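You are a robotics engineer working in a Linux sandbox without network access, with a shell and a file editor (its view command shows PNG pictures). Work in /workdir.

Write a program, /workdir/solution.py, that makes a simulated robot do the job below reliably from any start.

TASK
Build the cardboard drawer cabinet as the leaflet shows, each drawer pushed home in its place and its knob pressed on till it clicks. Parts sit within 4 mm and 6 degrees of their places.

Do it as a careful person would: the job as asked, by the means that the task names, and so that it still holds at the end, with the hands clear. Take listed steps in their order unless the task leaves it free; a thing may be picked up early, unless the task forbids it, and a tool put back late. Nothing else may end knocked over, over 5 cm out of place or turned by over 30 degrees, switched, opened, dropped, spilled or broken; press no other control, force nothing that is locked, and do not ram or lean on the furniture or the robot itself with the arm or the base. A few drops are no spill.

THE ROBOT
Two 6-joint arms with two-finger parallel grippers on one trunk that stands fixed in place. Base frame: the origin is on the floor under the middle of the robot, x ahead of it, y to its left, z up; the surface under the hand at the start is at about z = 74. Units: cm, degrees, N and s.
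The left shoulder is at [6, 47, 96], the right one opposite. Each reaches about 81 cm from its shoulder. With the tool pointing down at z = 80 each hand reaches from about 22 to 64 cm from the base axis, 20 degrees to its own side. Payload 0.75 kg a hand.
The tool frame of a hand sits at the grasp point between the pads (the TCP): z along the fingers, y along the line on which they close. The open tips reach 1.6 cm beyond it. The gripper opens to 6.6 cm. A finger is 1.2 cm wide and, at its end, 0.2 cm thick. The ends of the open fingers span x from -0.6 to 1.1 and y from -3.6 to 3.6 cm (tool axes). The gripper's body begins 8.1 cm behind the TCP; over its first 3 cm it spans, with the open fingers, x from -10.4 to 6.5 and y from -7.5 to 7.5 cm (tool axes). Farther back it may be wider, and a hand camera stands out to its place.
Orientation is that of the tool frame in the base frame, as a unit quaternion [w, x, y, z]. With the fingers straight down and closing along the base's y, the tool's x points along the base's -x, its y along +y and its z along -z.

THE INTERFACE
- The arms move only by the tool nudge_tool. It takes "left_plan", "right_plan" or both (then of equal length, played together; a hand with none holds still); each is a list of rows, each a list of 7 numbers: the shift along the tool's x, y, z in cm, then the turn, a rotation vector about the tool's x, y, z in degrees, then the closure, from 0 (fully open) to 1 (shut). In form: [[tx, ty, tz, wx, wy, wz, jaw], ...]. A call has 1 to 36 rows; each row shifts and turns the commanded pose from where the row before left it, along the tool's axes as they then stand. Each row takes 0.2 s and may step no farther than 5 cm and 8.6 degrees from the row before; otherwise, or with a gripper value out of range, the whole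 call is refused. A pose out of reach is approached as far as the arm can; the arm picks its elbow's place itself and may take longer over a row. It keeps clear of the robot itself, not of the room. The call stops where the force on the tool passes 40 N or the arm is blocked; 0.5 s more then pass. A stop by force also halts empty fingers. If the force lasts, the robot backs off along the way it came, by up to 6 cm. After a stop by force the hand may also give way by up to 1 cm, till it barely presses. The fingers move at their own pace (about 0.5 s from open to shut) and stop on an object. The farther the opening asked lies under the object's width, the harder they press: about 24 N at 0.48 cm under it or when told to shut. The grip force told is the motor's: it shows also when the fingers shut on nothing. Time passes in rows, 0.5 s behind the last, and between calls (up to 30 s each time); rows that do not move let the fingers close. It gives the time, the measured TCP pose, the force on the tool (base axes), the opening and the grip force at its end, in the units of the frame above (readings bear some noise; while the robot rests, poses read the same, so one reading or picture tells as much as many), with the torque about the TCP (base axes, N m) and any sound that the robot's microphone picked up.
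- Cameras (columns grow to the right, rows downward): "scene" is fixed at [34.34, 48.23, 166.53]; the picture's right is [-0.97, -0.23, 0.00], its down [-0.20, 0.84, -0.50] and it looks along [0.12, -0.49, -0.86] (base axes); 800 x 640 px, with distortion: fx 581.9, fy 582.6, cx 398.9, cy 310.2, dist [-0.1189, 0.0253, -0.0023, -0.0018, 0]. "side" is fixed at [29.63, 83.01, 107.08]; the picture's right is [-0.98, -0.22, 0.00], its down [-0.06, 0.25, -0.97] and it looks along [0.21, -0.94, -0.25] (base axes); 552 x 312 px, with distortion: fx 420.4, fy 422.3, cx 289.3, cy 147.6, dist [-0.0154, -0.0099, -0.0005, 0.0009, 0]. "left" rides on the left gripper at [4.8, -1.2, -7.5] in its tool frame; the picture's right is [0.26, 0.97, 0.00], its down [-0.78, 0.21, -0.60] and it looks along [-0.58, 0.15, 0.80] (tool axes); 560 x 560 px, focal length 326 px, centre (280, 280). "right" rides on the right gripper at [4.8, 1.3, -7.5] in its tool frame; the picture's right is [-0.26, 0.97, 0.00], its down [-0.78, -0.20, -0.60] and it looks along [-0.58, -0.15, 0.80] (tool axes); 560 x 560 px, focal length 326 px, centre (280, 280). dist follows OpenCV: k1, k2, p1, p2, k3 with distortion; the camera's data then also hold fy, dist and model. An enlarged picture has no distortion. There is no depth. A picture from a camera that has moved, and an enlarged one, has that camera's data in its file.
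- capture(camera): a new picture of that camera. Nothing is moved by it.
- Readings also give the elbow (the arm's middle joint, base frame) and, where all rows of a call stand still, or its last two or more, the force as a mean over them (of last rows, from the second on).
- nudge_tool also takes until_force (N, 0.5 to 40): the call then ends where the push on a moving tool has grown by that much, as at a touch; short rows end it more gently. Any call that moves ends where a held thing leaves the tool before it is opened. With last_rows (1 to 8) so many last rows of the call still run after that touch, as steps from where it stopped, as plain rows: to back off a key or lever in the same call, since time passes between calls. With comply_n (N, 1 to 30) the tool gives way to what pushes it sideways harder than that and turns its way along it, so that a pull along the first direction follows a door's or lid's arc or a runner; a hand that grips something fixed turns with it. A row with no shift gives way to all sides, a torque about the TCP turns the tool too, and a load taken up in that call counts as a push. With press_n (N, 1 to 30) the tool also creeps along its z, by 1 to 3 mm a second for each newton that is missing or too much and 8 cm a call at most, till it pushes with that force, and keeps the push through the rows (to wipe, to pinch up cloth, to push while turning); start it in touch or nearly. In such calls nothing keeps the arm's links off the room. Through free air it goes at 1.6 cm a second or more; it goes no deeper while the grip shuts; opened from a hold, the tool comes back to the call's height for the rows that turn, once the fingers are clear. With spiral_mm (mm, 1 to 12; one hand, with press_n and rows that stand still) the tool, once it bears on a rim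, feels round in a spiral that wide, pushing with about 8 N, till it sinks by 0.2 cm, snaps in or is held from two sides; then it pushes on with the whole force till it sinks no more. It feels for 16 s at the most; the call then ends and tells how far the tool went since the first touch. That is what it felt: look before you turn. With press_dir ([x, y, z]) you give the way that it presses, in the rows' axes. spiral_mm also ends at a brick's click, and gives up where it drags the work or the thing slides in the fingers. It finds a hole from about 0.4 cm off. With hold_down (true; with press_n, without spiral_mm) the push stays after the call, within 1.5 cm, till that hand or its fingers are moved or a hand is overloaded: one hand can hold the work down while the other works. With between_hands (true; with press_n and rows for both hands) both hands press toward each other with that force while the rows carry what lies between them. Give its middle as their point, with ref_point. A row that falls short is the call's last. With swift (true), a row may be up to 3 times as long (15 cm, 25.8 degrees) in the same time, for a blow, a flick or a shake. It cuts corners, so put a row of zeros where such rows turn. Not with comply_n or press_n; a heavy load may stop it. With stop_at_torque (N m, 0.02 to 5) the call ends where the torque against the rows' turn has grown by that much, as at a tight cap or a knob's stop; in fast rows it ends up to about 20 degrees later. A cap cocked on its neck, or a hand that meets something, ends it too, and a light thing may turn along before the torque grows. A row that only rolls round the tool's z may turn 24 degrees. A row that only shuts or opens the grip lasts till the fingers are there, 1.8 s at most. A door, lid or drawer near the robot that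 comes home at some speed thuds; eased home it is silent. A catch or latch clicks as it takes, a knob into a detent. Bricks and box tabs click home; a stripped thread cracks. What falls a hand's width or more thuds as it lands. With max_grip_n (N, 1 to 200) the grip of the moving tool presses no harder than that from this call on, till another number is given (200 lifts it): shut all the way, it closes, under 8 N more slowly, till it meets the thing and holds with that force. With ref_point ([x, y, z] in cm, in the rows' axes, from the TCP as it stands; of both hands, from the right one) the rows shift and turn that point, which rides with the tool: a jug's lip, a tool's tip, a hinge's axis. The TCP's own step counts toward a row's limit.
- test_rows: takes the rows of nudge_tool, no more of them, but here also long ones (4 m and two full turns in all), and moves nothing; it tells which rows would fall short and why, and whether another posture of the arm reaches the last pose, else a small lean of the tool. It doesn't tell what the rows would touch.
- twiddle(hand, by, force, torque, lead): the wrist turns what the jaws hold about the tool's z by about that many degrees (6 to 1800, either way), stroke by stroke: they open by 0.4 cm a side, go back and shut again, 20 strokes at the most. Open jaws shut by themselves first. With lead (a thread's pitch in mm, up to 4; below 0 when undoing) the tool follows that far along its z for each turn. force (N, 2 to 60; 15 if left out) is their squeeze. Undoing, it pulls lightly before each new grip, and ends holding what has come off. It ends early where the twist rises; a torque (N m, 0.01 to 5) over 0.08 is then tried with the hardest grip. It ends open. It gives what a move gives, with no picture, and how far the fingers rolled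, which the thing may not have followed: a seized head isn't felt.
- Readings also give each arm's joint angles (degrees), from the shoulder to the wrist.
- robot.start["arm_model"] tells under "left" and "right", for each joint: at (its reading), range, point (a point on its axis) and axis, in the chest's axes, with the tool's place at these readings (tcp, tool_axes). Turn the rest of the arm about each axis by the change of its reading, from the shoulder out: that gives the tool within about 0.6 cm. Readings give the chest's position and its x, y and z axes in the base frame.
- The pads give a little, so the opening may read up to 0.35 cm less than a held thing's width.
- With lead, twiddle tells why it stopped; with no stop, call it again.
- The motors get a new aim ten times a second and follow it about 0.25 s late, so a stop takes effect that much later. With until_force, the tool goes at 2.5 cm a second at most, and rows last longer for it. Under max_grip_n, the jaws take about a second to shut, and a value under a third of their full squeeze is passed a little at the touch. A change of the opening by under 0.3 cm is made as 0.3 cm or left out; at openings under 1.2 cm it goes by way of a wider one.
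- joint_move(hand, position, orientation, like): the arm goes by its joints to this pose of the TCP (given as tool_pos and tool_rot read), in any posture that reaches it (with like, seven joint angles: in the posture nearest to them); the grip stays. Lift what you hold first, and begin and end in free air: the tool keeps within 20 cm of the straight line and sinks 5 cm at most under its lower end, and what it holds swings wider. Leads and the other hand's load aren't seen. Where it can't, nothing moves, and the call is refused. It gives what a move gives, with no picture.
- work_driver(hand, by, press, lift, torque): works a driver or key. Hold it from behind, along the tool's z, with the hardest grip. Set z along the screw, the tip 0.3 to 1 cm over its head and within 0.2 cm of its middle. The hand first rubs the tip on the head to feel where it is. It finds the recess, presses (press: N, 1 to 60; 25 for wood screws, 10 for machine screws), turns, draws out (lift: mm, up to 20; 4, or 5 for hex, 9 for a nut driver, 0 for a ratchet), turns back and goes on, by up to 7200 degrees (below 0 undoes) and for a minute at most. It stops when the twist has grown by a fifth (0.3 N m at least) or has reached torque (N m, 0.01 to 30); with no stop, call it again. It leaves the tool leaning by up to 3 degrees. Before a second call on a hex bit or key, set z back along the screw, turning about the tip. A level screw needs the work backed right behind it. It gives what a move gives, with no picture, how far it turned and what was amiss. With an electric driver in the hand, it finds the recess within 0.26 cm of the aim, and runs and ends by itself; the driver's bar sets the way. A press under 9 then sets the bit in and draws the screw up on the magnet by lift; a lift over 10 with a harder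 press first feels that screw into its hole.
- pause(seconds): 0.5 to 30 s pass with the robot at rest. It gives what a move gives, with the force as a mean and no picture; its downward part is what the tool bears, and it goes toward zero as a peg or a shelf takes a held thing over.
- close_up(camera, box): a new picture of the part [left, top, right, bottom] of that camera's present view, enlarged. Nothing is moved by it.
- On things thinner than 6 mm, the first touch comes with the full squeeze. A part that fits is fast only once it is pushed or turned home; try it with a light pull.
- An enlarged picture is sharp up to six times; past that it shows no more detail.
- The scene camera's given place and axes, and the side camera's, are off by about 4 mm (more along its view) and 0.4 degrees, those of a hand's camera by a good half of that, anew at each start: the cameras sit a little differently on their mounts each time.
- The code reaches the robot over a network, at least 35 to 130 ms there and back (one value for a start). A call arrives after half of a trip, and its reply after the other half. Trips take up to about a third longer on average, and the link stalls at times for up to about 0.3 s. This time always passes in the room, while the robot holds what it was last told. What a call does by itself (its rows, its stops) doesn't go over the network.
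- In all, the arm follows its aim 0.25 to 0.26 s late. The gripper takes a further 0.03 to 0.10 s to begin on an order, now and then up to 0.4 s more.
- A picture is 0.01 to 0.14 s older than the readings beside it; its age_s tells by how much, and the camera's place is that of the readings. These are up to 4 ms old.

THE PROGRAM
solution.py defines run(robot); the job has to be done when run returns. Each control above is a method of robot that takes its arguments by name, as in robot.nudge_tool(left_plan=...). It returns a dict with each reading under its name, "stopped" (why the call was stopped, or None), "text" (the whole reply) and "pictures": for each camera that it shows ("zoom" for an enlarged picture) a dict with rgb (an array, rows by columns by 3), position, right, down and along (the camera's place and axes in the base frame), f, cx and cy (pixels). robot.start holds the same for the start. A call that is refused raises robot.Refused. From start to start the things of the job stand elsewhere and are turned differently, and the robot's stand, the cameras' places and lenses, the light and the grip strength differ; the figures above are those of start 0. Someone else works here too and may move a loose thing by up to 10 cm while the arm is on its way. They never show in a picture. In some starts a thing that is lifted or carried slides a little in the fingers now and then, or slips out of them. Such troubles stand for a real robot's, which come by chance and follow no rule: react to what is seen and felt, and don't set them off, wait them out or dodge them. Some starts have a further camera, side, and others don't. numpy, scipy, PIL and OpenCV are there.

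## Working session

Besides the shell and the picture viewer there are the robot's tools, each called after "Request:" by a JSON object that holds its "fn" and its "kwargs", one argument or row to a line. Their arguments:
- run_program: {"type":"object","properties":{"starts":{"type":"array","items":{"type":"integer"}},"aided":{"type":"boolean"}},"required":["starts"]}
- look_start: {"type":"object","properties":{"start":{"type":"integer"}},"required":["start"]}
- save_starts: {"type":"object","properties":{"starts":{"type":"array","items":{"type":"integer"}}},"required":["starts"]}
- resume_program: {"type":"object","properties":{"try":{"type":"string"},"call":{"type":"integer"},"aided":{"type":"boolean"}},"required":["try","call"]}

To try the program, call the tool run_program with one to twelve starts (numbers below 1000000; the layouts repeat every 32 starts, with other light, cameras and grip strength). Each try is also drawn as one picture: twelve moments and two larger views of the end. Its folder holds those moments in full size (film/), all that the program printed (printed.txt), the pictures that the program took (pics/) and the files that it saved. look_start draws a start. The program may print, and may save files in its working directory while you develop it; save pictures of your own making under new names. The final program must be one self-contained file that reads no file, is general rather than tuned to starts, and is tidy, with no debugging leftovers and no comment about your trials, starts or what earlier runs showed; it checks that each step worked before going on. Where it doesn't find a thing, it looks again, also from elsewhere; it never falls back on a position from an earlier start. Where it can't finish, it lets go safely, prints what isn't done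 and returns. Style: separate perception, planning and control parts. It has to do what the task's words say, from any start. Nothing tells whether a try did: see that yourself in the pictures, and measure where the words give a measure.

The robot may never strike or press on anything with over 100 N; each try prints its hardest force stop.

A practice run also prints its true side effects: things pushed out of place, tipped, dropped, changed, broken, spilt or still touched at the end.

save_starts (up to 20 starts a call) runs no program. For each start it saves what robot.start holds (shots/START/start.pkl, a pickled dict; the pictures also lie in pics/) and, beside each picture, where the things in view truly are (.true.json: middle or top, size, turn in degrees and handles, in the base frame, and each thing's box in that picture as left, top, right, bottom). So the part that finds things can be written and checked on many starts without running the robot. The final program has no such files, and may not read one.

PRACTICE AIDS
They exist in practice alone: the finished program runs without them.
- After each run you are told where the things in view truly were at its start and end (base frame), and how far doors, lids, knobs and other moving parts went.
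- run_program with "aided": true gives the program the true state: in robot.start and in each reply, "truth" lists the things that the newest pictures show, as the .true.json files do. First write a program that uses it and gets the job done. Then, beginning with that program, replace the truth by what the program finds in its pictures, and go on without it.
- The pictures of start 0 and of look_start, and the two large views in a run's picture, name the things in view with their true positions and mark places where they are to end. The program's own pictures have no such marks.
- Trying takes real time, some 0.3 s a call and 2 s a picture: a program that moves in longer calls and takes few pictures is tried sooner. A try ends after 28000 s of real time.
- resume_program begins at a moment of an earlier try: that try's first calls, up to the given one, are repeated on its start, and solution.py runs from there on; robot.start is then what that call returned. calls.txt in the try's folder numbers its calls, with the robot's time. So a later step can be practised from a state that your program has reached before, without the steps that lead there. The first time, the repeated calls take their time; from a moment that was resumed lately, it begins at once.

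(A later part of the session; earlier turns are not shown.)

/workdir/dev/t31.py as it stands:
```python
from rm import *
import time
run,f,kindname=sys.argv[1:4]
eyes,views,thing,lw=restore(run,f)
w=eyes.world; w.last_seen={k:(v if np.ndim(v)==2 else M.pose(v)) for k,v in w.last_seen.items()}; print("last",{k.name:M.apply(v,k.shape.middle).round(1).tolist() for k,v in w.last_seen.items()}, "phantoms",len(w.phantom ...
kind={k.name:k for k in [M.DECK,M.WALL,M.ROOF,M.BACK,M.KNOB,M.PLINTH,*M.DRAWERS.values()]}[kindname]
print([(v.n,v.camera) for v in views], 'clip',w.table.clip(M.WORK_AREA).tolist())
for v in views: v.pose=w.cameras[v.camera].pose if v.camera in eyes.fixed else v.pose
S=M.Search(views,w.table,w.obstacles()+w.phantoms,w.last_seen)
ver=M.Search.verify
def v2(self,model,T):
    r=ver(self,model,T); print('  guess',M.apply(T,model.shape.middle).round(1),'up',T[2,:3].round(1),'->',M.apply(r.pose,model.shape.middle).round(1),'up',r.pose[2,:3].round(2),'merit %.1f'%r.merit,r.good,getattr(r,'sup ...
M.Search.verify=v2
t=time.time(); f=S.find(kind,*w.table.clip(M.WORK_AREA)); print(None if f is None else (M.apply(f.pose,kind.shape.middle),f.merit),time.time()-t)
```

```bash
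cd /workdir/dev; OMP_NUM_THREADS=1 python t31.py 032_start4 138 deck 2>&1 | cut -c1-170 | tail -4; cd ..; cat src/b_parts.py
```

```text
  guess [47.3  6.8 75.6] up [ 0.  0. -1.] -> [47.3  6.8 75.6] up [ 0.  0. -1.] merit -58.1 False  
  guess [44.6 23.5 81.5] up [0. 0. 1.] -> [44.6 23.5 81.5] up [0. 0. 1.] merit -42.0 False  
  guess [47.  -7.1 84.3] up [0. 0. 1.] -> [47.  -7.1 84.3] up [0. 0. 1.] merit -84.3 False  
None 2.067098617553711
from a_geometry import *  # dev

# =============================================================================
# The kit and the robot's hands: shapes, grasps and the leaflet's steps
# The cabinet's axes: x to the right as seen from its front, y to its back, z up.
# =============================================================================

WOOD, CARD, DRAWER_CARD = (208, 184, 146), (146, 114, 76), (192, 165, 124)
WHITE, ORANGE, TEAL, DARK = (213, 214, 216), (190, 140, 98), (90, 126, 113), (38, 38, 40)
FRONTS = {"blue": (46, 93, 187), "green": (57, 139, 75), "red": (182, 53, 48), "yellow": (232, 191, 44), "white": WHITE}

TABLE_TOP, TRAY_TOP = 74.0, 74.6
FULL_OPENING, EMPTY, FINGERTIP = 6.6, 0.1, np.array([0.3, 0.0, 1.57])
LOWER_FLOOR, UPPER_FLOOR, WALL_HEIGHT = 2.0, 8.2, 5.6
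LOWER_WALLS, UPPER_WALLS = (-9.6, 0.0, 9.6), (-9.6, -3.2, 3.2, 9.6)
RAIL_SPAN, BACK_LINE, DECK_SHIFT, RACK_PITCH = (-4.535, 3.63), 4.48, -0.74, 3.9
PEG_LENGTH, KNOB_LENGTH = 0.72, 1.9
GENTLY = 4.0
HALF_TURNS = [np.eye(4), turn(X, 180), turn(Y, 180), turn(Z, 180)]


def finger_tips(opening):
    """The tapered ends of both fingers."""
    solids = []
    for s in (-1, 1):
        y = opening / 2 + 0.05
        tip = [(-0.17, s * y, 1.57), (0.82, s * y, 1.57), (0.82, s * (y + 0.08), 1.57), (-0.17, s * (y + 0.08), 1.57)]
        root = [(-2.05, s * (y + 0.5), -3.86), (1.9, s * (y + 0.5), -3.86), (2.03, s * (y + 2.08), -3.86), (-2.05, s * (y + 2.08), -3.86)]
        solids.append(loft([tip, root], DARK))
    return solids


@functools.lru_cache(maxsize=200)
def hand_shape(opening):
    """A hand without its own small camera."""
    roots = [box((-2.6, 2.9), (s * (opening / 2 + 0.45), s * (opening / 2 + 2.7)), (-8.1, -3.8), DARK) for s in (-1, 1)]
    body = [box((-2.8, 2.8), (-7.5, 7.5), (-11, -8.1), DARK), box((-3, 3), (-3, 3), (-23, -11), DARK), box((-10.8, -3), (-2.4, 2.4), (-14.5, -9), DARK)]
    return Shape(finger_tips(opening) + roots + body)


CAMERA_SHAPE = Shape([box((2.8, 6.6), (-2.5, 2.5), (-9.8, -6.9), DARK)])
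LINK_SHAPE = Shape([box((-3.4, 3.4), (-3.4, 3.4), (-3, 33), DARK)])


@functools.lru_cache(maxsize=200)
def hand_balls(side, opening):
    """Balls (x, y, z, radius) that enclose a hand; those far from the tips carry a safety margin."""
    balls = []
    for z in (1.45, 1.1, 0.7, 0.2, -0.4, -1.1, -1.9, -2.8, -3.8, -5.0, -6.3, -7.5):
        back = min(1.57 - z, 6.2)
        inner, radius = opening / 2 + 0.06 * back, 0.11 + 0.155 * back
        low, high = -0.4 - 0.34 * back + radius, 0.9 + 0.2 * back + 0.9 * (z < -4) - radius
        balls += [(x, s * (inner + radius), z, radius) for x in np.linspace(low, high, 4 if z > 0 else 3) for s in (-1, 1)]
    body = [(x, y, -9.55, 1.75) for x in (-1.3, 1.3) for y in np.linspace(-6.1, 6.1, 6)]
    body += [(0, 0, -13, 3.0), (0, 0, -16.5, 3.4), (0, 0, -20, 4.0), (-5, 0, -13, 1.8)]
    body += [(x, y, z, 1.8) for x, z in ((-7.1, -11.9), (-9.2, -11.0)) for y in (-1, 1)]
    across = 1.25 if side == "right" else -1.25
    body += [(5.3, across, -8.2, 1.3), (3.6, across, -9, 1.0)]
    return np.vstack([balls, np.array(body) + [0, 0, 0, 0.6]])


@dataclass(eq=False)
class Grasp:
    """The tool's pose in a part's axes, the width between the fingers, their opening before, and how poor a choice it is."""

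    pose: np.ndarray
    width: float
    opening: float
    cost: float
    squeeze: float = 200.0


def pinches(tip, closing, approach, tilts, width, cost=0.0, gap=0.9, rise=0.0, squeeze=200.0, by_corner=False):
    """Grasps with the fingertips at a point and the hand swung about the closing line.
    Tilted tips are lifted off a floor by rise, or have their lower corner at the point."""
    grasps = []
    for tilt, way in itertools.product(tilts, (1, -1)):
        point = np.array(tip) - approach * rise * abs(math.sin(tilt * DEG))
        T = frame(point, rotation(closing * tilt * DEG) @ approach, way * closing)
        T = T @ pose(-FINGERTIP - by_corner * np.clip(1.3 * T[:3, 0] @ approach, -0.45, 0.45) * X)
        grasps.append(Grasp(T, width, min(width + 2 * gap, FULL_OPENING), cost + (tilt / 60) ** 2, squeeze))
    return grasps


class Model:
    """A thing to look for: its shape, the sides that can point up when it rests, and the moves after which it looks much the same."""

    def __init__(self, name, solids, ups, lookalikes=()):
        self.name, self.shape = name, Shape(solids)
        self.rests = [self.resting(unit(up)) for up in ups]
        self.stable_rests = [rest for rest in self.rests if np.ptp(apply(rest, self.shape.vertices)[:, :2], axis=0).min() > 1.0]
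        self.lookalikes = [pose(self.shape.middle) @ move @ pose(-self.shape.middle) for move in lookalikes]
        points = np.concatenate([np.linspace(a, b, 2 + int(np.linalg.norm(b - a))) for a, b in self.shape.ends])
        self.points = points[np.unique(np.round(points / 0.9), axis=0, return_index=True)[1]]

    def resting(self, up):
        """The pose in which it rests over the origin of a level top."""
        T = inverse(frame(self.shape.middle, up, Y if abs(up[1]) < 0.8 else np.cross(up, X)))
        return shift(z=-apply(T, self.shape.vertices)[:, 2].min()) @ T


class Rack(Model):
    """Panels as they stand in their holders; each slot is a kind with its pose."""

    def __init__(self, slots, lookalikes=()):
        super().__init__("rack", [solid.placed(T) for kind, T in slots for solid in kind.shape.solids], [Z], lookalikes)
        self.slots = slots


class Kind(Model):
    """A sort of part, with its grasps, the turns that leave it the same, and the side that tells it from its look-alikes."""

    def __init__(self, name, solids, grasps, ups, lookalikes=(), telling=Z, symmetries=(np.eye(4),)):
        super().__init__(name, solids, ups, lookalikes)
        self.telling, self.symmetries = telling, list(symmetries)
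        self.grasps = [replace(g, pose=S @ g.pose) for g in grasps if self.leaves_room(g) for S in self.symmetries]
        distinct = np.unique([np.round(g.pose, 2).ravel() + 0.0 for g in self.grasps], axis=0, return_index=True)[1]
        self.grasps = [self.grasps[i] for i in sorted(distinct)]
        self.grasp_poses = np.array([g.pose for g in self.grasps])
        self.grasp_costs = np.array([g.cost for g in self.grasps])
        twins = [np.abs((inverse(S) @ self.grasp_poses)[:, None] - self.grasp_poses).sum((2, 3)).argmin(1) for S in self.symmetries]
        self.twins = {grasp: [(S, self.grasps[twin[i]]) for S, twin in zip(self.symmetries, twins)] for i, grasp in enumerate(self.grasps)}

    def leaves_room(self, grasp):
        balls = hand_balls("right", grasp.opening)
        return np.all(self.shape.clearance(apply(grasp.pose, balls[:, :3])) > balls[:, 3] - 0.05)


def rail(inner, outward, base, height, axis, span):
    """A strip beside a slot, chamfered toward it; a height below 0 hangs down."""
    top, outer = base + height, inner + 0.41 * outward
    outline = [(inner, base), (outer, base), (outer, top), (outer - 0.17 * outward, top), (inner, top - math.copysign(0.38, height))]
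    return prism(outline, axis, span, WOOD)


def slots(middles, base, height, axis=1, span=RAIL_SPAN):
    return [rail(middle + 0.335 * s, s, base, height, axis, span) for middle in middles for s in (-1, 1)]


def wall_slots(middles, floor):
    return slots(middles, floor, 1.1) + [rail(-5.045, -1, floor, 0.84, 0, (x - 0.3, x + 0.3)) for x in middles]


def plinth_kind():
    solids = [box((-10.6, 10.6), (-5.655, 5.655), (0.3, LOWER_FLOOR), WOOD), *wall_slots(LOWER_WALLS, LOWER_FLOOR)]
    solids.append(rail(BACK_LINE + 0.335, 1, LOWER_FLOOR, 1.41, 0, (-10, 10)))
    for s in (-1, 1):
        solids.append(rail(BACK_LINE - 0.335, -1, LOWER_FLOOR, 1.41, 0, (1.3 * s, 8.28 * s)))
        solids.append(rail(10 * s, s, LOWER_FLOOR, 1.1, 1, (BACK_LINE - 0.3, BACK_LINE + 0.3)))
    return Kind("plinth", solids, pinches((0, 0.1, LOWER_FLOOR + 0.08), X, -Z, range(-40, 41, 10), 1.49, rise=0.7), [Z], [turn(Z, 180)])


def panel_kind(name, length, height, places):
    """A wall or the back: x across its thickness, y along it."""
    grasps = []
    for y in places:
        grasps += pinches((0, y, height / 2 - 1.9), X, -Z, range(-60, 61, 15), 0.6, 0.25 * y)
    grasps += pinches((0, length / 2 - 2.2, 0), X, -Y, (-30, 0, 30), 0.6, 1.0)
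    if height < FULL_OPENING - 0.6:
        grasps += [g for y in (0, 2.4) for g in pinches((-0.18, y, 0), Z, -X, (-15, 0, 15), height, 2 + 0.3 * y, rise=0.5, squeeze=GENTLY)]
    solids = [fluted(box((-0.3, 0.3), (-length / 2, length / 2), (-height / 2, height / 2), CARD), 2)]
    return Kind(name, solids, grasps, [Z, X], symmetries=HALF_TURNS)


def deck_kind():
    solids = [fluted(box((-10.5, 10.5), (DECK_SHIFT - 4.8, DECK_SHIFT + 4.8), (0, 0.6), CARD), 1), *wall_slots(UPPER_WALLS, 0.6), *slots(LOWER_WALLS, 0, -0.7)]
    grasps = []
    for x in UPPER_WALLS:
        grasps += pinches((x, DECK_SHIFT, 0.68), X, -Z, range(-45, 46, 15), 1.49, 0.5 * abs(x) - 1.6, rise=0.7)
    for x in LOWER_WALLS:
        grasps += pinches((x, DECK_SHIFT, -0.08), X, Z, (-20, 0, 20), 1.49, 1 + 0.3 * abs(x), rise=0.7)
    for s in (-1, 1):
        grasps += [g for x in (-6.4, 6.4) for g in pinches((x, DECK_SHIFT + 2.8 * s, 0.3), Z, -s * Y, (-30, 0, 30), 0.6, 2.0)]
    return Kind("deck", solids, grasps, [Z, -Z], [turn(Z, 180)])


def roof_kind():
    solids = [fluted(box((-10.6, 10.6), (-5.66, 5.66), (0, 0.6), CARD, ends=WHITE), 1), box((-4.14, 4.14), (-0.67, 0.67), (1.6, 2.65), ORANGE)]
    solids += [box((2.53 * s, 3.46 * s), (-0.53, 0.53), (0.6, 1.6), ORANGE) for s in (-1, 1)]
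    solids += slots(UPPER_WALLS, 0, -0.7) + slots([BACK_LINE], 0, -0.7, 0, (-10, 10))
    grasps = pinches((0, 0, 1.45), Y, -Z, range(-60, 61, 10), 1.34)
    for s in (-1, 1):
        grasps += pinches((3.2 * s, -0.5, -0.08), X, Z, (-20, 0, 20), 1.49, 2.0, rise=0.7)
        grasps += pinches((6.4 * s, -3.6, 0.3), Z, Y, (-30, 0, 30), 0.6, 2.5)
    return Kind("roof", solids, grasps, [Z, (0, 0.35, -1), (0, -0.35, -1)], [turn(Z, 180)], -Z)


def drawer_kind(colour, width):
    """A drawer's origin is at the foot of its peg."""
    half, body = width / 2, width / 2 - 0.47
    rear = [(body, 8.1), (body - 0.3, 8.4), (0.3 - body, 8.4), (-body, 8.1)]
    solids = [box((-half, half), (0, 0.34), (-2.58, 2.58), FRONTS[colour]), prism([(-body, 0.34), (body, 0.34), *rear], 2, (-2.6, -2.35), DRAWER_CARD)]
    solids += [box((s * body, s * (body - 0.25)), (0.34, 8.1), (-2.35, 1.8), DRAWER_CARD) for s in (-1, 1)]
    solids += [prism(rear, 2, (-2.6, 1.8), DRAWER_CARD), lathe([(0.24, 0), (0.24, 0.58), (0.16, PEG_LENGTH)], ORANGE, 10).placed(turn(X, 90))]
    grasps = []
    for roll in range(-60, 91, 30):
        grasps += pinches((0, -0.1, 0), rotation(Y * roll * DEG) @ X, Y, (-40, -30, -15, 0, 15, 30, 40), 0.48, abs(roll) / 150, gap=0.7, by_corner=True)
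    grasps += [g for x in (0, -0.3 * width, 0.3 * width) for g in pinches((x, 0.17, 0.9), Y, -Z, (-30, 0, 30), 0.34, 2.0, gap=0.7)]
    grasps += pinches((0, 8.25, 0.2), Y, -Z, (-30, 0, 30), 0.3, 2.0, gap=0.7)
    for s in (-1, 1):
        grasps += pinches((s * (body - 0.125), 4.2, 0.2), X, -Z, range(-45, 46, 15), 0.25, 1.5, gap=0.7)
        grasps += pinches((s * (body - 1.6), 4.2, -0.4), Z, -s * X, range(-45, 46, 15), 4.4, 4.0, squeeze=GENTLY)
    if width < FULL_OPENING - 0.6:
        for tip, approach in (((0, 4.2, -0.6), Z), ((0, 4.2, -0.2), -Z), ((0, 6.2, -0.4), -Y)):
            grasps += pinches(tip, X, approach, range(-45, 46, 15), 2 * body, 4.0, squeeze=GENTLY)
    lookalikes = [turn(Y, angle) for angle in ((90, 180, 270) if width < FULL_OPENING else (180,))]
    return Kind(colour + " drawer", solids, grasps, [-Y, Z, (0, -0.1, -1), (1, -0.06, 0), (-1, -0.06, 0)], lookalikes)


def knob_kind():
    """A knob's origin is at the mouth of its hole."""
    solids = [lathe([(0.625, 0), (0.625, 0.93)], ORANGE, 16), lathe([(0.88, 0.93), (0.88, 1.65), (0.8, 1.82), (0.625, KNOB_LENGTH)], ORANGE, 16)]
    grasps = []
    for tilt in range(0, 136, 15):
        approach = rotation(X * tilt * DEG) @ -Z
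        grasps += pinches(1.3 * Z + 0.55 * approach, X, approach, [0], 1.72, (tilt / 60) ** 2, gap=0.7)
    for tilt in (90, 135, 180):
        approach = rotation(X * tilt * DEG) @ -Z
        grasps += pinches(0.3 * Z + 0.4 * approach, X, approach, [0], 1.22, 2.0, gap=0.7)
    grasps += pinches(KNOB_LENGTH / 2 * Z + 0.3 * X, Z, X, [0], KNOB_LENGTH, 3.0, gap=0.7)
    return Kind("knob", solids, grasps, [Z, -Z, Y], [turn(X, 180)], X, [turn(Z, a) for a in range(0, 360, 30)])


PLINTH, DECK, ROOF, KNOB = plinth_kind(), deck_kind(), roof_kind(), knob_kind()
WALL, BACK = panel_kind("wall", 9.0, WALL_HEIGHT, (0, 1.7, 3.3)), panel_kind("back", 19.8, 11.8, (0, 2.5, 5))
DRAWERS = {colour: drawer_kind(colour, 8.7 if colour in ("blue", "green") else 5.5) for colour in FRONTS}
RACKED = [(WALL, shift(RACK_PITCH * n, 0, WALL_HEIGHT / 2)) for n in range(-3, 4)] + [(BACK, shift(0, 10, 5.9) @ turn(Z, 90))]
RACK = Rack(RACKED, [shift(RACK_PITCH), shift(-RACK_PITCH)])


@dataclass(eq=False)
class Place:
    """Where a part belongs, in the axes of the part that it sits on (the host; None for the plinth).
    Each entry is a way in, as shifts from that pose: where it begins, where to look, the last point in free air, and where the hand lets go."""

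    name: str
    kind: Kind
    pose: np.ndarray
    entries: list
    host: "Place" = None

    @property
    def host_pose(self):
        """The host's pose on the plinth."""
        return np.eye(4) if self.host is None else self.host.host_pose @ self.host.pose

    def sweep(self):
        """Points (the host's axes) that the part passes in free air on its way in."""
        shifts = np.concatenate([np.linspace(a, b, 4) for a, b in itertools.pairwise(self.entries[0][:3])])
        return (apply(self.pose, self.kind.points) + shifts[:, None]).reshape(-1, 3)


def leaflet():
    """The places in the order of the leaflet's steps."""
    def walls(level, xs, floor, host):
        entry = [(0, -2.5, 7.0), (0, -0.6, 2.8), (0, -0.08, 1.6), (0, -0.08, 0)]
        return [Place(f"{level} wall {n + 1}", WALL, shift(x, -0.42, floor + WALL_HEIGHT / 2), [entry], host) for n, x in enumerate(xs)]

    def drawer(colour, x, floor, host):
        entries = [[(0, -11.5, 2.5), (0, -10.4, 0.5), (0, -9.5, 0.4), (0, -short, 0.03)] for short in (2.8, 3.9)]
        return Place(colour + " drawer", DRAWERS[colour], shift(x, RAIL_SPAN[0] - 0.34, floor + 2.6), entries, host)

    back = Place("back", BACK, shift(0, BACK_LINE, LOWER_FLOOR + 5.9) @ turn(Z, 90), [[(0, 0, 5.5), (0, 0, 3.0), (0, 0, 1.8), (0, 0, 0)]])
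    deck = Place("deck", DECK, shift(z=UPPER_FLOOR - 0.6), [[(0, -3.0, 5.0), (0, -0.7, 2.3), (0, -0.03, 1.1), (0, -0.03, 0)]])
    roof = Place("roof", ROOF, shift(z=UPPER_FLOOR + WALL_HEIGHT), [[(0, 0, 4.5), (0, 0, 2.3), (0, 0, 1.1), (0, -0.05, 0)]])
    drawers = [drawer(colour, x, LOWER_FLOOR, None) for colour, x in (("blue", -4.8), ("green", 4.8))]
    drawers += [drawer(colour, x, 0.6, deck) for colour, x in (("red", -6.4), ("yellow", 0), ("white", 6.4))]
    entry = [(0, -5.0, 1.0), (0, -2.4, 0), (0, -PEG_LENGTH - 0.35, 0), (0, 0, 0)]
    knobs = [Place(colour + " knob", KNOB, turn(X, 90), [entry], host) for colour, host in zip(FRONTS, drawers)]
    return [back, *walls("lower", LOWER_WALLS, LOWER_FLOOR, None), deck, *walls("upper", UPPER_WALLS, 0.6, deck), roof, *drawers, *knobs]


LEAFLET = leaflet()
TOWS = [g for x in LOWER_WALLS for g in pinches((x, -0.4, LOWER_FLOOR + 0.08), X, -Z, range(-50, 51, 10), 1.49, rise=0.7)]
PUSHES = pinches((0, 0, 0), X, Y, range(-60, 61, 10), 2.8, gap=0, rise=0.55)
KNOB_PUSHES = pinches((0, -KNOB_LENGTH, 0), X, Y, range(-50, 51, 10), 0.0, gap=0, by_corner=True)
APRONS = [Shape([box((-11, 11), (-depth, -5), (0, 0.1), DARK)]) for depth in (26, 18)]
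HOLDING_SPOTS = np.array([(x, y, 0.6) for x in (-8.8, -6.4, -3.2, 0, 3.2, 6.4, 8.8) for y in (-3.6, 2.8)])
```

```bash
cd /workdir; cat src/k2_fitting.py
```

```text
from k_skills import *  # dev

# =============================================================================
# Control, part 5: fitting the parts into the cabinet
# =============================================================================

# How far (x, y, z, degrees) a part can be from its place and yet be seated. A drawer may still have to be pushed home.
SEATED = {BACK: (0.36, 1.0, 0.36, 6.5), WALL: (0.36, 0.65, 0.36, 4.5), DECK: (0.4, 0.45, 0.33, 4.0), ROOF: (0.8, 1.3, 0.28, 4.0)}
SEATED |= {kind: (0.4, 5.4, 0.38, 4.5) for kind in DRAWERS.values()}
HOLDING_FORCES, PRESSING_FORCES = (16, 22, 25), (3, 5, 7, 9, 11, 13, 15)
FEELING_SPOTS = [0.07 * math.sqrt(n) * rotation(Y * n * 137.5 * DEG) @ X for n in range(12)]
MOST_RACKING, HOME = 0.9, 0.27


class Insertion:
    """A held part on its way into its place. Points are shifts from that place, in its host's axes."""

    def __init__(self, thing, place, host, stroke, cameras):
        self.thing, self.place, self.host, self.stroke, self.cameras = thing, place, host, stroke, cameras
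        self.hand, self.landmarks, self.spots = stroke.hand, None, itertools.cycle(FEELING_SPOTS)
        self.look, self.gate, self.release = np.array(stroke.entry[1:])
        self.way = np.rint(unit(self.release - self.gate))
        ahead = apply(stroke.part, thing.kind.points) @ self.way
        self.front = thing.kind.points[ahead > ahead.max() - 0.5].mean(0)

    @property
    def direction(self):
        return self.host.pose[:3, :3] @ self.way

    @property
    def gauge(self):
        """What counts when aiming: where the part's leading end is across the way."""
        return gauge(apply(self.thing.local, self.front), np.clip(0.7 * self.thing.shape.radius, 1.5, 6), self.direction @ self.hand.pose[:3, :3])

    def tool_at(self, point):
        return self.host.pose @ pose(point) @ self.stroke.part @ inverse(self.thing.local)

    def miss(self, point):
        """The shift that would bring the part's leading end to the point."""
        return point + apply(self.stroke.part - inverse(self.host.pose) @ self.thing.pose, self.front)

    def across(self, shift):
        return shift - (shift @ self.way) * self.way

    def short_of(self, point):
        """How far the part, or one end of it, is still short of the point."""
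        points = self.thing.kind.points
        return np.max((apply(pose(point) @ self.stroke.part, points) - apply(inverse(self.host.pose) @ self.thing.pose, points)) @ self.way)


class Skills(Handling):
    def look_at_work(self, cameras, *things):
        """New views of the things, with the cabinet's frame measured in them."""
        world = self.world
        views = self.eyes.shots(cameras, things)
        found = [self.eyes.measure(views, world.plinth, shifting_leeway(world.plinth))]
        found += [self.eyes.measure(views, part, leeway_of(part)) for part in world.frame()]
        if found[0] is False and not any(found):
            world.plinth.misses += 1
            raise Setback("the cabinet is not where it was")
        return views

    def has_given_way(self, landmarks):
        return np.linalg.norm(self.world.landmarks() - landmarks, axis=1).max() > 0.55

    def compare(self, hand, host, cameras, slide=0.04, swing=0.5):
        """Measures the held part and what it goes onto in the same pictures."""
        hand.load.loosen(grip_doubt(hand.load, slide, swing, 0.4 * swing))
        views = self.look_at_work(cameras, hand.load, host)
        if host.kind in DRAWERS.values():
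            self.eyes.measure(views, host, leeway_of(host))
        if not self.measure_load(hand, views):
            self.study_load(hand)

    def post_watcher(self, stroke, thing, T):
        """Brings the other hand to where it sees a part at T, at the stroke's end; returns the cameras to work with."""
        watcher = self.planner.other(stroke.hand)
        angles = self.planner.watching(watcher, stroke, thing, T)
        if angles is not None and (np.abs(angles - watcher.angles).max() < DEG or self.motion.try_to_go(watcher, angles, FULL_OPENING)):
            return [watcher.side, stroke.hand.side]
        self.motion.park(watcher)
        return [stroke.hand.side, *self.eyes.fixed]

    def line_up(self, thing, place, stroke):
        """Brings the part before its place, on a stroke for the way that it really lies in the fingers."""
        hand, world, host = stroke.hand, self.world, self.world.host_of(place)
        for _ in range(3):
            self.motion.go(hand, stroke.angles[0])
            cameras = self.post_watcher(stroke, thing, host.pose @ pose(stroke.entry[2]) @ stroke.part)
            thing.certain = thing.certain if thing.kind is ROOF else thing.kind in (WALL, BACK, KNOB)
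            self.compare(hand, host, cameras + self.eyes.fixed, 0.1, 1.2)
            thing.certain = True
            held = replace(hand.grasp, pose=inverse(thing.local))
            strokes = list(itertools.islice(fittings(hand, place, host.pose, world.obstacles([thing]), world.table, [held]), 12))
            if not strokes:
                break
            stroke = min(strokes, key=lambda stroke: stroke.cost + 3 * np.abs(stroke.angles[0] - hand.angles).max())
            distance, angle = gap_between(hand.pose, hand.arm.kinematics.tool(stroke.angles[0]))
            if distance < 2.5 and angle < 12:
                return Insertion(thing, place, host, stroke, cameras)
        raise Setback(f"the {thing.kind.name} does not go in as it is held")

    def aim(self, insertion, point, within=0.07):
        """Brings the part to a point in free air, and looks again as long as that takes more than a small correction."""
        hand = insertion.hand
        for _ in range(3):
            self.compare(hand, insertion.host, insertion.cameras)
            T, front = insertion.tool_at(point()), apply(insertion.thing.local, insertion.front)
            astray = np.linalg.norm(np.cross(apply(T, front) - apply(hand.pose, front), insertion.direction))
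            self.motion.reach(hand, T, within, insertion.gauge)
            if astray < 4 * within:
                break
        insertion.landmarks = self.world.landmarks()

    def advance(self, insertion, point):
        """Moves the part, sideways first, on to a point, touching as it may, and measures where it has got to."""
        sideways = insertion.across(insertion.miss(point))
        first = [insertion.tool_at(point - 0.8 * (insertion.miss(point) - sideways))] if np.linalg.norm(sideways) > 0.15 else []
        self.motion.check_room(insertion.hand, insertion.tool_at(point))
        self.motion.glide(insertion.hand, *first, insertion.tool_at(point), pace=0.12, free=False)
        self.world.jostle([insertion.host])
        self.compare(insertion.hand, insertion.host, insertion.cameras + ["scene"], 0.12, 2.0)

    def work_in(self, insertion, point, slack=0.3, tries=3):
        """Advances the part to a point. Where it is caught, it is eased back toward its way and a little beyond.
        Returns whether it got there without shoving the cabinet."""
        ease = np.zeros(3)
        for n in range(tries):
            self.advance(insertion, point + ease + 0.2 * n * insertion.way)
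            if self.has_given_way(insertion.landmarks):
                break
            if insertion.miss(point) @ insertion.way < slack:
                return True
            ease = np.clip(ease + 0.6 * insertion.across(insertion.miss(point)), -0.35, 0.35)
        return False

    def lean_of_back(self):
        """How far the back's top edge stands off its line."""
        back = self.world.part_at("back")
        corners = apply(back.local, back.shape.vertices)
        return Y * (corners[corners[:, 2] > UPPER_FLOOR, 1].mean() - BACK_LINE)

    def lower(self, insertion):
        """Sets a wall or the back into its slot. Once well between the rails, it sinks home by itself when let go."""
        gate, release = insertion.gate, insertion.release
        self.aim(insertion, lambda: gate)
        if not self.work_in(insertion, gate - 1.05 * Z, 0.35):
            return False
        self.work_in(insertion, release - 0.12 * Z, 0.4, 2)
        return insertion.short_of(release) < gate[2] - 0.7

    def cover(self, insertion):
        """Sets the deck or the roof on the walls. The roof first catches the back's top edge and then sets it upright."""
        gate, release, is_roof = insertion.gate, insertion.release, insertion.thing.kind is ROOF
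        self.aim(insertion, lambda: gate + is_roof * self.lean_of_back())
        if not self.work_in(insertion, gate - 0.95 * Z + is_roof * self.lean_of_back()):
            return False
        self.work_in(insertion, release - 0.12 * Z, 0.3, 2)
        return insertion.short_of(release) < 0.45

    def slide(self, insertion):
        """Guides a drawer between its rails, a little above the floor, and sets it down part of the way in."""
        gate, release = insertion.gate, insertion.release
        self.aim(insertion, lambda: gate)
        self.aim(insertion, lambda: gate + (0, 1.0, -0.1))
        if not all(self.work_in(insertion, gate + (0, depth, -0.15)) for depth in (2.0, 2.9, 4.2)):
            return False
        self.advance(insertion, release + 0.15 * Z)
        return insertion.short_of(release) < 1.2

    def press(self, insertion):
        """Puts a knob on its peg and, with the cabinet held down ever more firmly, presses it till it snaps home."""
        hand, knob, link = insertion.hand, insertion.thing, insertion.hand.arm.link
        snaps = link.snaps
        if not any(self.offer(insertion, next(insertion.spots)) or link.snaps > snaps for _ in range(4)):
            return False
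        for firmness in HOLDING_FORCES:
            if link.snaps > snaps or insertion.short_of(insertion.release) > PEG_LENGTH - 0.05:
                break
            with self.holding_down(insertion, firmness), self.motion.pushing(hand, apply(knob.local, insertion.front)) as push:
                for force in PRESSING_FORCES:
                    if not push(force * insertion.direction) or link.snaps > snaps:
                        break
            insertion.cameras = [hand.side]
            if link.snaps == snaps:
                self.follow_cabinet(insertion)
        return link.snaps > snaps

    def follow_cabinet(self, insertion):
        """Sets a knob square on its peg again after the cabinet may have given way."""
        world, knob = self.world, insertion.thing
        world.plinth.loosen(resting_doubt(PLINTH, world.plinth.pose, 0.5, 3, 0, 0))
        insertion.cameras = self.post_watcher(insertion.stroke, knob, knob.pose)
        self.compare(insertion.hand, insertion.host, insertion.cameras + self.eyes.fixed, 0.12, 2.0)
        self.advance(insertion, insertion.release - max(insertion.short_of(insertion.release), 0.1) * insertion.way)

    def offer(self, insertion, spot):
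        """Creeps up to the peg with a knob, off the line by the spot; returns whether the knob went on.
        The steps are short because the waist lags behind the other joints."""
        hand, start = insertion.hand, insertion.gate + spot - 0.3 * Y
        self.aim(insertion, lambda: start, 0.05)
        for depth in (-1.2, -1.05, -0.93, -0.83):
            self.motion.glide(hand, insertion.tool_at(spot + depth * Y), pace=0.1)
        self.motion.reach(hand, insertion.tool_at(spot - 0.83 * Y), 0.05, insertion.gauge)
        for depth in (-0.74, -0.65, -0.54):
            self.motion.glide(hand, insertion.tool_at(spot + depth * Y), pace=0.1, free=False)
        self.advance(insertion, -0.36 * Y - insertion.across(insertion.miss(np.zeros(3))))
        centred = np.linalg.norm(insertion.across(insertion.miss(np.zeros(3)))) < 0.13
        if insertion.short_of(insertion.release) < PEG_LENGTH - (0.05 if centred else 0.13):
            return True
        self.motion.glide(hand, insertion.tool_at(start), pace=0.12, free=False)
        return False

    @contextlib.contextmanager
    def holding_down(self, insertion, force):
        """Lets the other hand's shut fingers press on the roof."""
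        hand, roof = self.planner.other(insertion.hand), self.world.part_at("roof")
        stroke = self.planner.holding(hand, roof, insertion.thing.middle)
        if stroke is None or not self.motion.try_to_go(hand, stroke.angles[0], 0.0):
            raise Setback("the cabinet cannot be held down")
        self.look_at_work([hand.side], roof)
        T = roof.pose @ stroke.grasp.pose
        self.motion.glide(hand, lifted(T, 1.0 * Z))
        self.motion.glide(hand, lifted(T, -0.3 * Z), pace=0.1, free=False)
        try:
            with self.motion.pushing(hand, FINGERTIP) as push:
                if not all(push(-share * force * Z) for share in (0.4, 1.0)):
                    raise Setback("the hand does not stay on the roof")
                yield
        finally:
            self.motion.glide(hand, lifted(hand.pose, 1.5 * Z), hand.arm.kinematics.tool(stroke.angles[0]), free=False)

    def withdraw(self, insertion):
        """Takes the part straight back out."""
        hand, inside = insertion.hand, (insertion.release - insertion.gate) @ insertion.way - insertion.short_of(insertion.release)
        self.motion.glide(hand, lifted(hand.pose, -(max(inside, 0) + 0.5) * insertion.direction), pace=0.15, free=False)

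    def leave(self, insertion):
        insertion.thing.detach(insertion.host, np.zeros((6, 6)))
        self.let_go(insertion.hand)
        self.back_off(insertion.hand)

    def fit(self, thing, place, stroke):
        insertion = self.line_up(thing, place, stroke)
        hand, look, gate = insertion.hand, insertion.look, insertion.gate
        insert = {WALL: self.lower, BACK: self.lower, DECK: self.cover, ROOF: self.cover, KNOB: self.press}.get(thing.kind, self.slide)
        for _ in range(3):
            self.motion.glide(hand, insertion.tool_at(look), insertion.tool_at((look + gate) / 2))
            try:
                if insert(insertion):
                    break
            except Setback:
                self.withdraw(insertion)
                raise
            self.withdraw(insertion)
            if self.world.racking() > MOST_RACKING:
                raise Setback(f"the {thing.kind.name} racks the cabinet")
        else:
            thing.certain = thing.kind not in (DECK, ROOF)
            raise Setback(f"the {thing.kind.name} does not go in")
        self.leave(insertion)
        self.inspect(thing, place, insertion.stroke.part, insertion.cameras)

    def inspect(self, thing, place, T, cameras):
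        """Measures a part that was let go in the cabinet. It counts as built if it lies at T, or is a drawer on its way there."""
        world, host, middle = self.world, self.world.host_of(place), pose(thing.shape.middle)
        world.jostle([host])
        thing.reset(host, shift(y=((thing.local - T) @ middle)[1, 3]) @ T, carried(spread(0.12, 1.5), inverse(middle)))
        leeway = carried(spread(0.6, 7), inverse(middle))
        found = self.eyes.measure(self.look_at_work(cameras + self.eyes.fixed, thing, host), thing, leeway)
        off = np.abs([*((thing.local - T) @ middle)[:3, 3], gap_between(T, thing.local)[1]])
        if thing.kind in SEATED and not (found and np.all(off < SEATED[thing.kind])):
            thing.detach(None, leeway / 9)
            thing.place, thing.misses = None, 0 if found else 1
            raise Setback(f"the {place.name} does not sit in its place")
        thing.place, thing.firm = place, thing.kind in (WALL, KNOB)
        if thing.firm:
            thing.reset(host, T, np.zeros((6, 6)))
        world.rebuild()

    def push_home(self, drawer):
        """Pushes a drawer on its knob, or with a fingertip on either side of its peg, till it is home and no farther."""
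        world, place, host, short = self.world, drawer.place, drawer.parent, max(-offset_of(drawer)[1], 0.6)
        pushing = replace(place, entries=[[(0, -short - 3.5, 1.0), (0, -short - 2, 0), (0, -short - 1, 0), (0, 0, 0)]])
        grasps = KNOB_PUSHES if world.firm_on(drawer) else PUSHES
        self.clear_way(drawer, pushing, grasps)
        options = [next(fittings(hand, pushing, host.pose, world.obstacles([drawer, *world.firm_on(drawer)]), world.table, grasps), None) for hand in world.hands.values()]
        stroke = min(filter(None, options), key=lambda stroke: stroke.cost + np.abs(stroke.angles[0] - stroke.hand.angles).max(), default=None)
        if stroke is None:
            raise Setback(f"no hand can push the {place.name} home")
        hand = stroke.hand

        def tool_at(point):
            return host.pose @ pose(point) @ place.pose @ stroke.grasp.pose

        def still_out():
            if not self.eyes.measure(self.look_at_work(cameras, drawer, host), drawer, leeway_of(drawer)):
                raise Setback(f"the {place.name} is not to be seen")
            return protrusion(drawer)

        self.motion.go(hand, stroke.angles[0], stroke.grasp.opening)
        cameras = self.post_watcher(stroke, drawer, drawer.pose)
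        for point in pushing.entries[0][1:3]:
            still_out()
            self.motion.reach(hand, tool_at(point), 0.12)
        T, landmarks, left = tool_at(-0.55 * Y), world.landmarks(), math.inf
        for _ in range(5):
            self.motion.glide(hand, T, pace=0.12, free=False)
            touched = (inverse(host.pose) @ hand.pose @ inverse(stroke.grasp.pose) - place.pose)[1, 3]
            drawer.local = shift(y=max(min(touched, 0) - offset_of(drawer)[1], 0)) @ drawer.local
            world.jostle([drawer])
            left, before = still_out(), left
            if left < 0.15 or before - 0.04 < left < HOME or self.has_given_way(landmarks):
                break
            T = lifted(hand.pose, (left - 0.03) * host.pose[:3, 1])
        self.back_off(hand)
        self.inspect(drawer, place, place.pose, cameras)

    def straighten(self, roof):
        """Takes the roof by its handle and shifts it to its place, which also sets the back upright."""
        world, place = self.world, roof.place
        self.empty_hands()
        handles = [grasp for grasp in ROOF.grasps if grasp.pose[2, 3] > 2]
        stroke = cheapest(picks(hand, ROOF, roof.pose, world.obstacles([roof]), world.table, handles) for hand in world.hands.values())
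        if stroke is None:
            raise Setback("no hand can take the roof's handle")
        hand, grasp = stroke.hand, stroke.grasp
        self.motion.go(hand, stroke.angles[0], grasp.opening)
        cameras = self.post_watcher(stroke, roof, roof.pose)
        for distance in (2.5, 0.0):
            self.look_at_work(cameras, roof)
            self.motion.reach(hand, roof.pose @ grasp.pose @ shift(z=-distance), 0.12)
        self.close_on(hand, roof, grasp)
        roof.place = None
        insertion = Insertion(roof, place, world.plinth, replace(stroke, part=place.pose, entry=place.entries[0]), cameras)
        self.compare(hand, world.plinth, cameras, 0.1, 1.2)
        ease = 0.12 * Z
        for _ in range(4):
            self.advance(insertion, insertion.release + ease)
            miss = insertion.across(insertion.miss(insertion.release))
            if np.linalg.norm(miss) < 0.16:
                break
            ease = np.clip(ease + 0.8 * miss, -0.9, 0.9)
        self.motion.relax(hand)
        self.leave(insertion)
        self.inspect(roof, place, place.pose, cameras)

    def look_over(self):
        """Measures the frame and the drawers once more, from afar and from the front."""
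        world, plinth = self.world, self.world.plinth
        drawers = [thing for thing in world.built() if thing.kind in DRAWERS.values()]
        unseen = world.frame() + drawers
        self.scout.clear_view()
        world.jostle(drawers)
        for hand in world.hands.values():
            toward = heading(-plinth.pose[:3, 1]) + (-50 if hand.side == "left" else 50)
            angles = self.planner.viewpoint(hand, apply(plinth.pose, (0, -3, 8)), 28, (toward - 15, toward, toward + 15), (30, 40, 50))
            cameras = [hand.side] if angles is not None and self.motion.try_to_go(hand, angles) else []
            views = self.look_at_work(cameras + self.eyes.fixed, plinth, *world.frame())
            found = {thing: self.eyes.measure(views, thing, 2 * leeway_of(thing)) for thing in world.frame() + drawers}
            unseen = [thing for thing in unseen if found[thing] is False]
            self.motion.park(hand)
        if unseen:
            raise Setback(f"the {unseen[0].place.name} is not in its place")
```

```bash
cd /workdir; cat src/i_motion.py; cat dev/t39.py
```

```text
from h_control import *  # dev

# =============================================================================
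# Control, part 2: moving the true hands
# =============================================================================

STRAINED = spread(0.08, 0.25)


class Setback(Exception):
    """A step did not go as meant; it may be tried again."""


class Motion:
    def __init__(self, world, planner):
        self.world, self.planner = world, planner

    def watch(self, hand, may_stop=False):
        """To follow every move: ends the step if the arm was stopped or a load has got loose."""
        hand.catch_up()
        for holder in self.world.hands.values():
            if holder.load is not None:
                self.check_hold(holder)
        if hand.arm.stopped and not may_stop:
            raise Setback(f"the {hand.side} arm was stopped: {hand.arm.stopped}")

    def check_hold(self, hand):
        thing, opening = hand.load, hand.arm.opening
        if opening < min(hand.slack, EMPTY) or (opening < hand.slack and "left the tool" in (hand.arm.stopped or "")):
            self.world.forget(thing)
            raise Setback(f"the {thing.kind.name} has slipped out of the {hand.side} hand")
        if opening < hand.slack:
            thing.loosen(carried(spread(0.5, 4), pose(-FINGERTIP) @ thing.local))
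            hand.slack, hand.secure = EMPTY, False
            raise Setback(f"the {thing.kind.name} has shifted in the {hand.side} hand")

    def check_room(self, hand, T):
        """Ends the step if, with the hand at T, its body would bump into a part."""
        balls = hand_balls(hand.side, 1.0)
        here, there = Room(self.world.obstacles([hand.load]), None).clearance(placed_balls(np.array([hand.pose, T]), balls[balls[:, 3] > 1.5]))
        if there < min(-0.5, here - 0.15):
            raise Setback(f"the {hand.side} hand has no room")

    def travel(self, hand, path):
        hand.arm.follow([q - hand.parent.offsets for q in path], 0.6 if hand.load is not None and hand.load.kind is PLINTH else 1.0)
        self.watch(hand)
        if hand.arm.adrift:
            hand.arm.realign()
            self.watch(hand)

    def try_to_go(self, hand, angles, opening=None):
        """Takes the hand to a posture on a free path; returns whether it got there."""
        for _ in range(3):
            path = self.planner.path(hand, angles, max(hand.arm.opening, opening or 0))
            if path is None:
                return False
            if opening is not None:
                hand.arm.closure = 1 - opening / FULL_OPENING
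            self.travel(hand, path)
            if np.abs(hand.angles - angles).max() < 5 * DEG:
                return True
        hand.barred.append(angles)
        return False

    def go(self, hand, angles, opening=None):
        """The same, with the other arm moved away if it is in the way."""
        other = self.planner.other(hand)
        taken = Room(other.bodies(), None).clearance(arm_balls(hand, angles, max(hand.arm.opening, opening or 0), hand.load_points))[0] < 1.9
        if (taken and other.load is None) or not self.try_to_go(hand, angles, opening):
            if other.load is None:
                self.park(other)
            if not self.try_to_go(hand, angles, opening):
                raise Setback(f"the {hand.side} arm finds no way")

    def make_room(self, stroke, load=()):
        """Parks the other hand if it is near the stroke's way."""
        other = self.planner.other(stroke.hand)
        if other.load is None and Room(other.bodies(), None).clearance(arm_balls(stroke.hand, stroke.angles, stroke.grasp.opening, load)).min() < 1.9:
            self.park(other)

    def park(self, hand):
        angles = self.planner.parking(hand)
        if np.abs(hand.angles - angles).max() > 6 * DEG and not self.try_to_go(hand, angles):
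            raise Setback(f"the {hand.side} arm finds no way out")

    def readings_along(self, hand, poses):
        path, last = [hand.arm.q], hand.pose
        for T in poses:
            distance, angle = gap_between(last, T)
            for share in np.linspace(0, 1, 2 + int(max(distance, angle / 3)))[1:]:
                path.append(hand.reading_for(blend(last, T, share), path[-1]))
            last = T
        if not np.all(np.isfinite(path)):
            raise Setback(f"a pose is out of the {hand.side} arm's reach")
        return path[1:]

    def glide(self, hand, *poses, pace=0.3, free=True, **options):
        """Moves the hand on straight lines through the poses; free is False if it may touch something."""
        hand.arm.follow(self.readings_along(hand, poses), pace, free, **options)
        self.watch(hand, "until_force" in options)

    def reach(self, hand, T, within, weights=gauge()):
        """Brings the hand to a pose in free air, as exactly as the weights ask."""
        hand.arm.link.refresh()
        self.check_room(hand, T)
        if np.linalg.norm(weights[:3] @ step_between(hand.pose, T)) > 0.4:
            self.glide(hand, T)
        hand.arm.settle(self.readings_along(hand, [T])[-1], within, weights)
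        self.watch(hand)

    @contextlib.contextmanager
    def pushing(self, hand, point):
        """For a hand whose point (tool axes) touches something: a function that pushes with a force and tells whether the hand stayed.
        The push is let off at the end."""
        arm, touching, start = hand.arm, hand.arm.q, apply(hand.pose, point)

        def push(force):
            arm.bear(touching, arm.torques_for(force, hand.angles, point))
            hand.loosen(STRAINED)
            self.watch(hand, True)
            return not arm.stopped and np.linalg.norm(apply(hand.pose, point) - start) < 1.8

        try:
            yield push
        finally:
            self.relax(hand)
            hand.loosen(9 * STRAINED)

    def relax(self, hand):
        """Lets the arm rest where it is, so that it pushes no more."""
        hand.arm.bear(hand.arm.q, np.zeros(6))
        hand.catch_up()

    def grip(self, hand, opening, **options):
        hand.arm.grip(opening, **options)
        self.watch(hand)
from rm import *
run=sys.argv[1]
for f in sys.argv[2:]:
    eyes,views,thing,lw=restore(run,f+'_yellow')
    v=views[0]; w=eyes.world
    s=eyes.sight(v,thing); shape=thing.shape
    doubt=M.carried(M.spread(0.35,3.5),M.pose(-shape.middle))
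    bl=M.in_the_way(shape,s.fit.pose,eyes.blockers(v,thing))
    out=[]
    for mv in [np.eye(4),*thing.kind.lookalikes]:
        ft=M.fit_shape(v,shape,s.fit.pose@mv,doubt,bl); T=v.pose@ft.pose
        out.append('up%s m%.1f s%.2f n%d c%.2f'%(T[2,[0,2]].round().astype(int),ft.merit,ft.support,ft.count,M.colour_agreement(v,shape,ft.pose,bl)))
    print(f,thing.certain,' | '.join(out))
```

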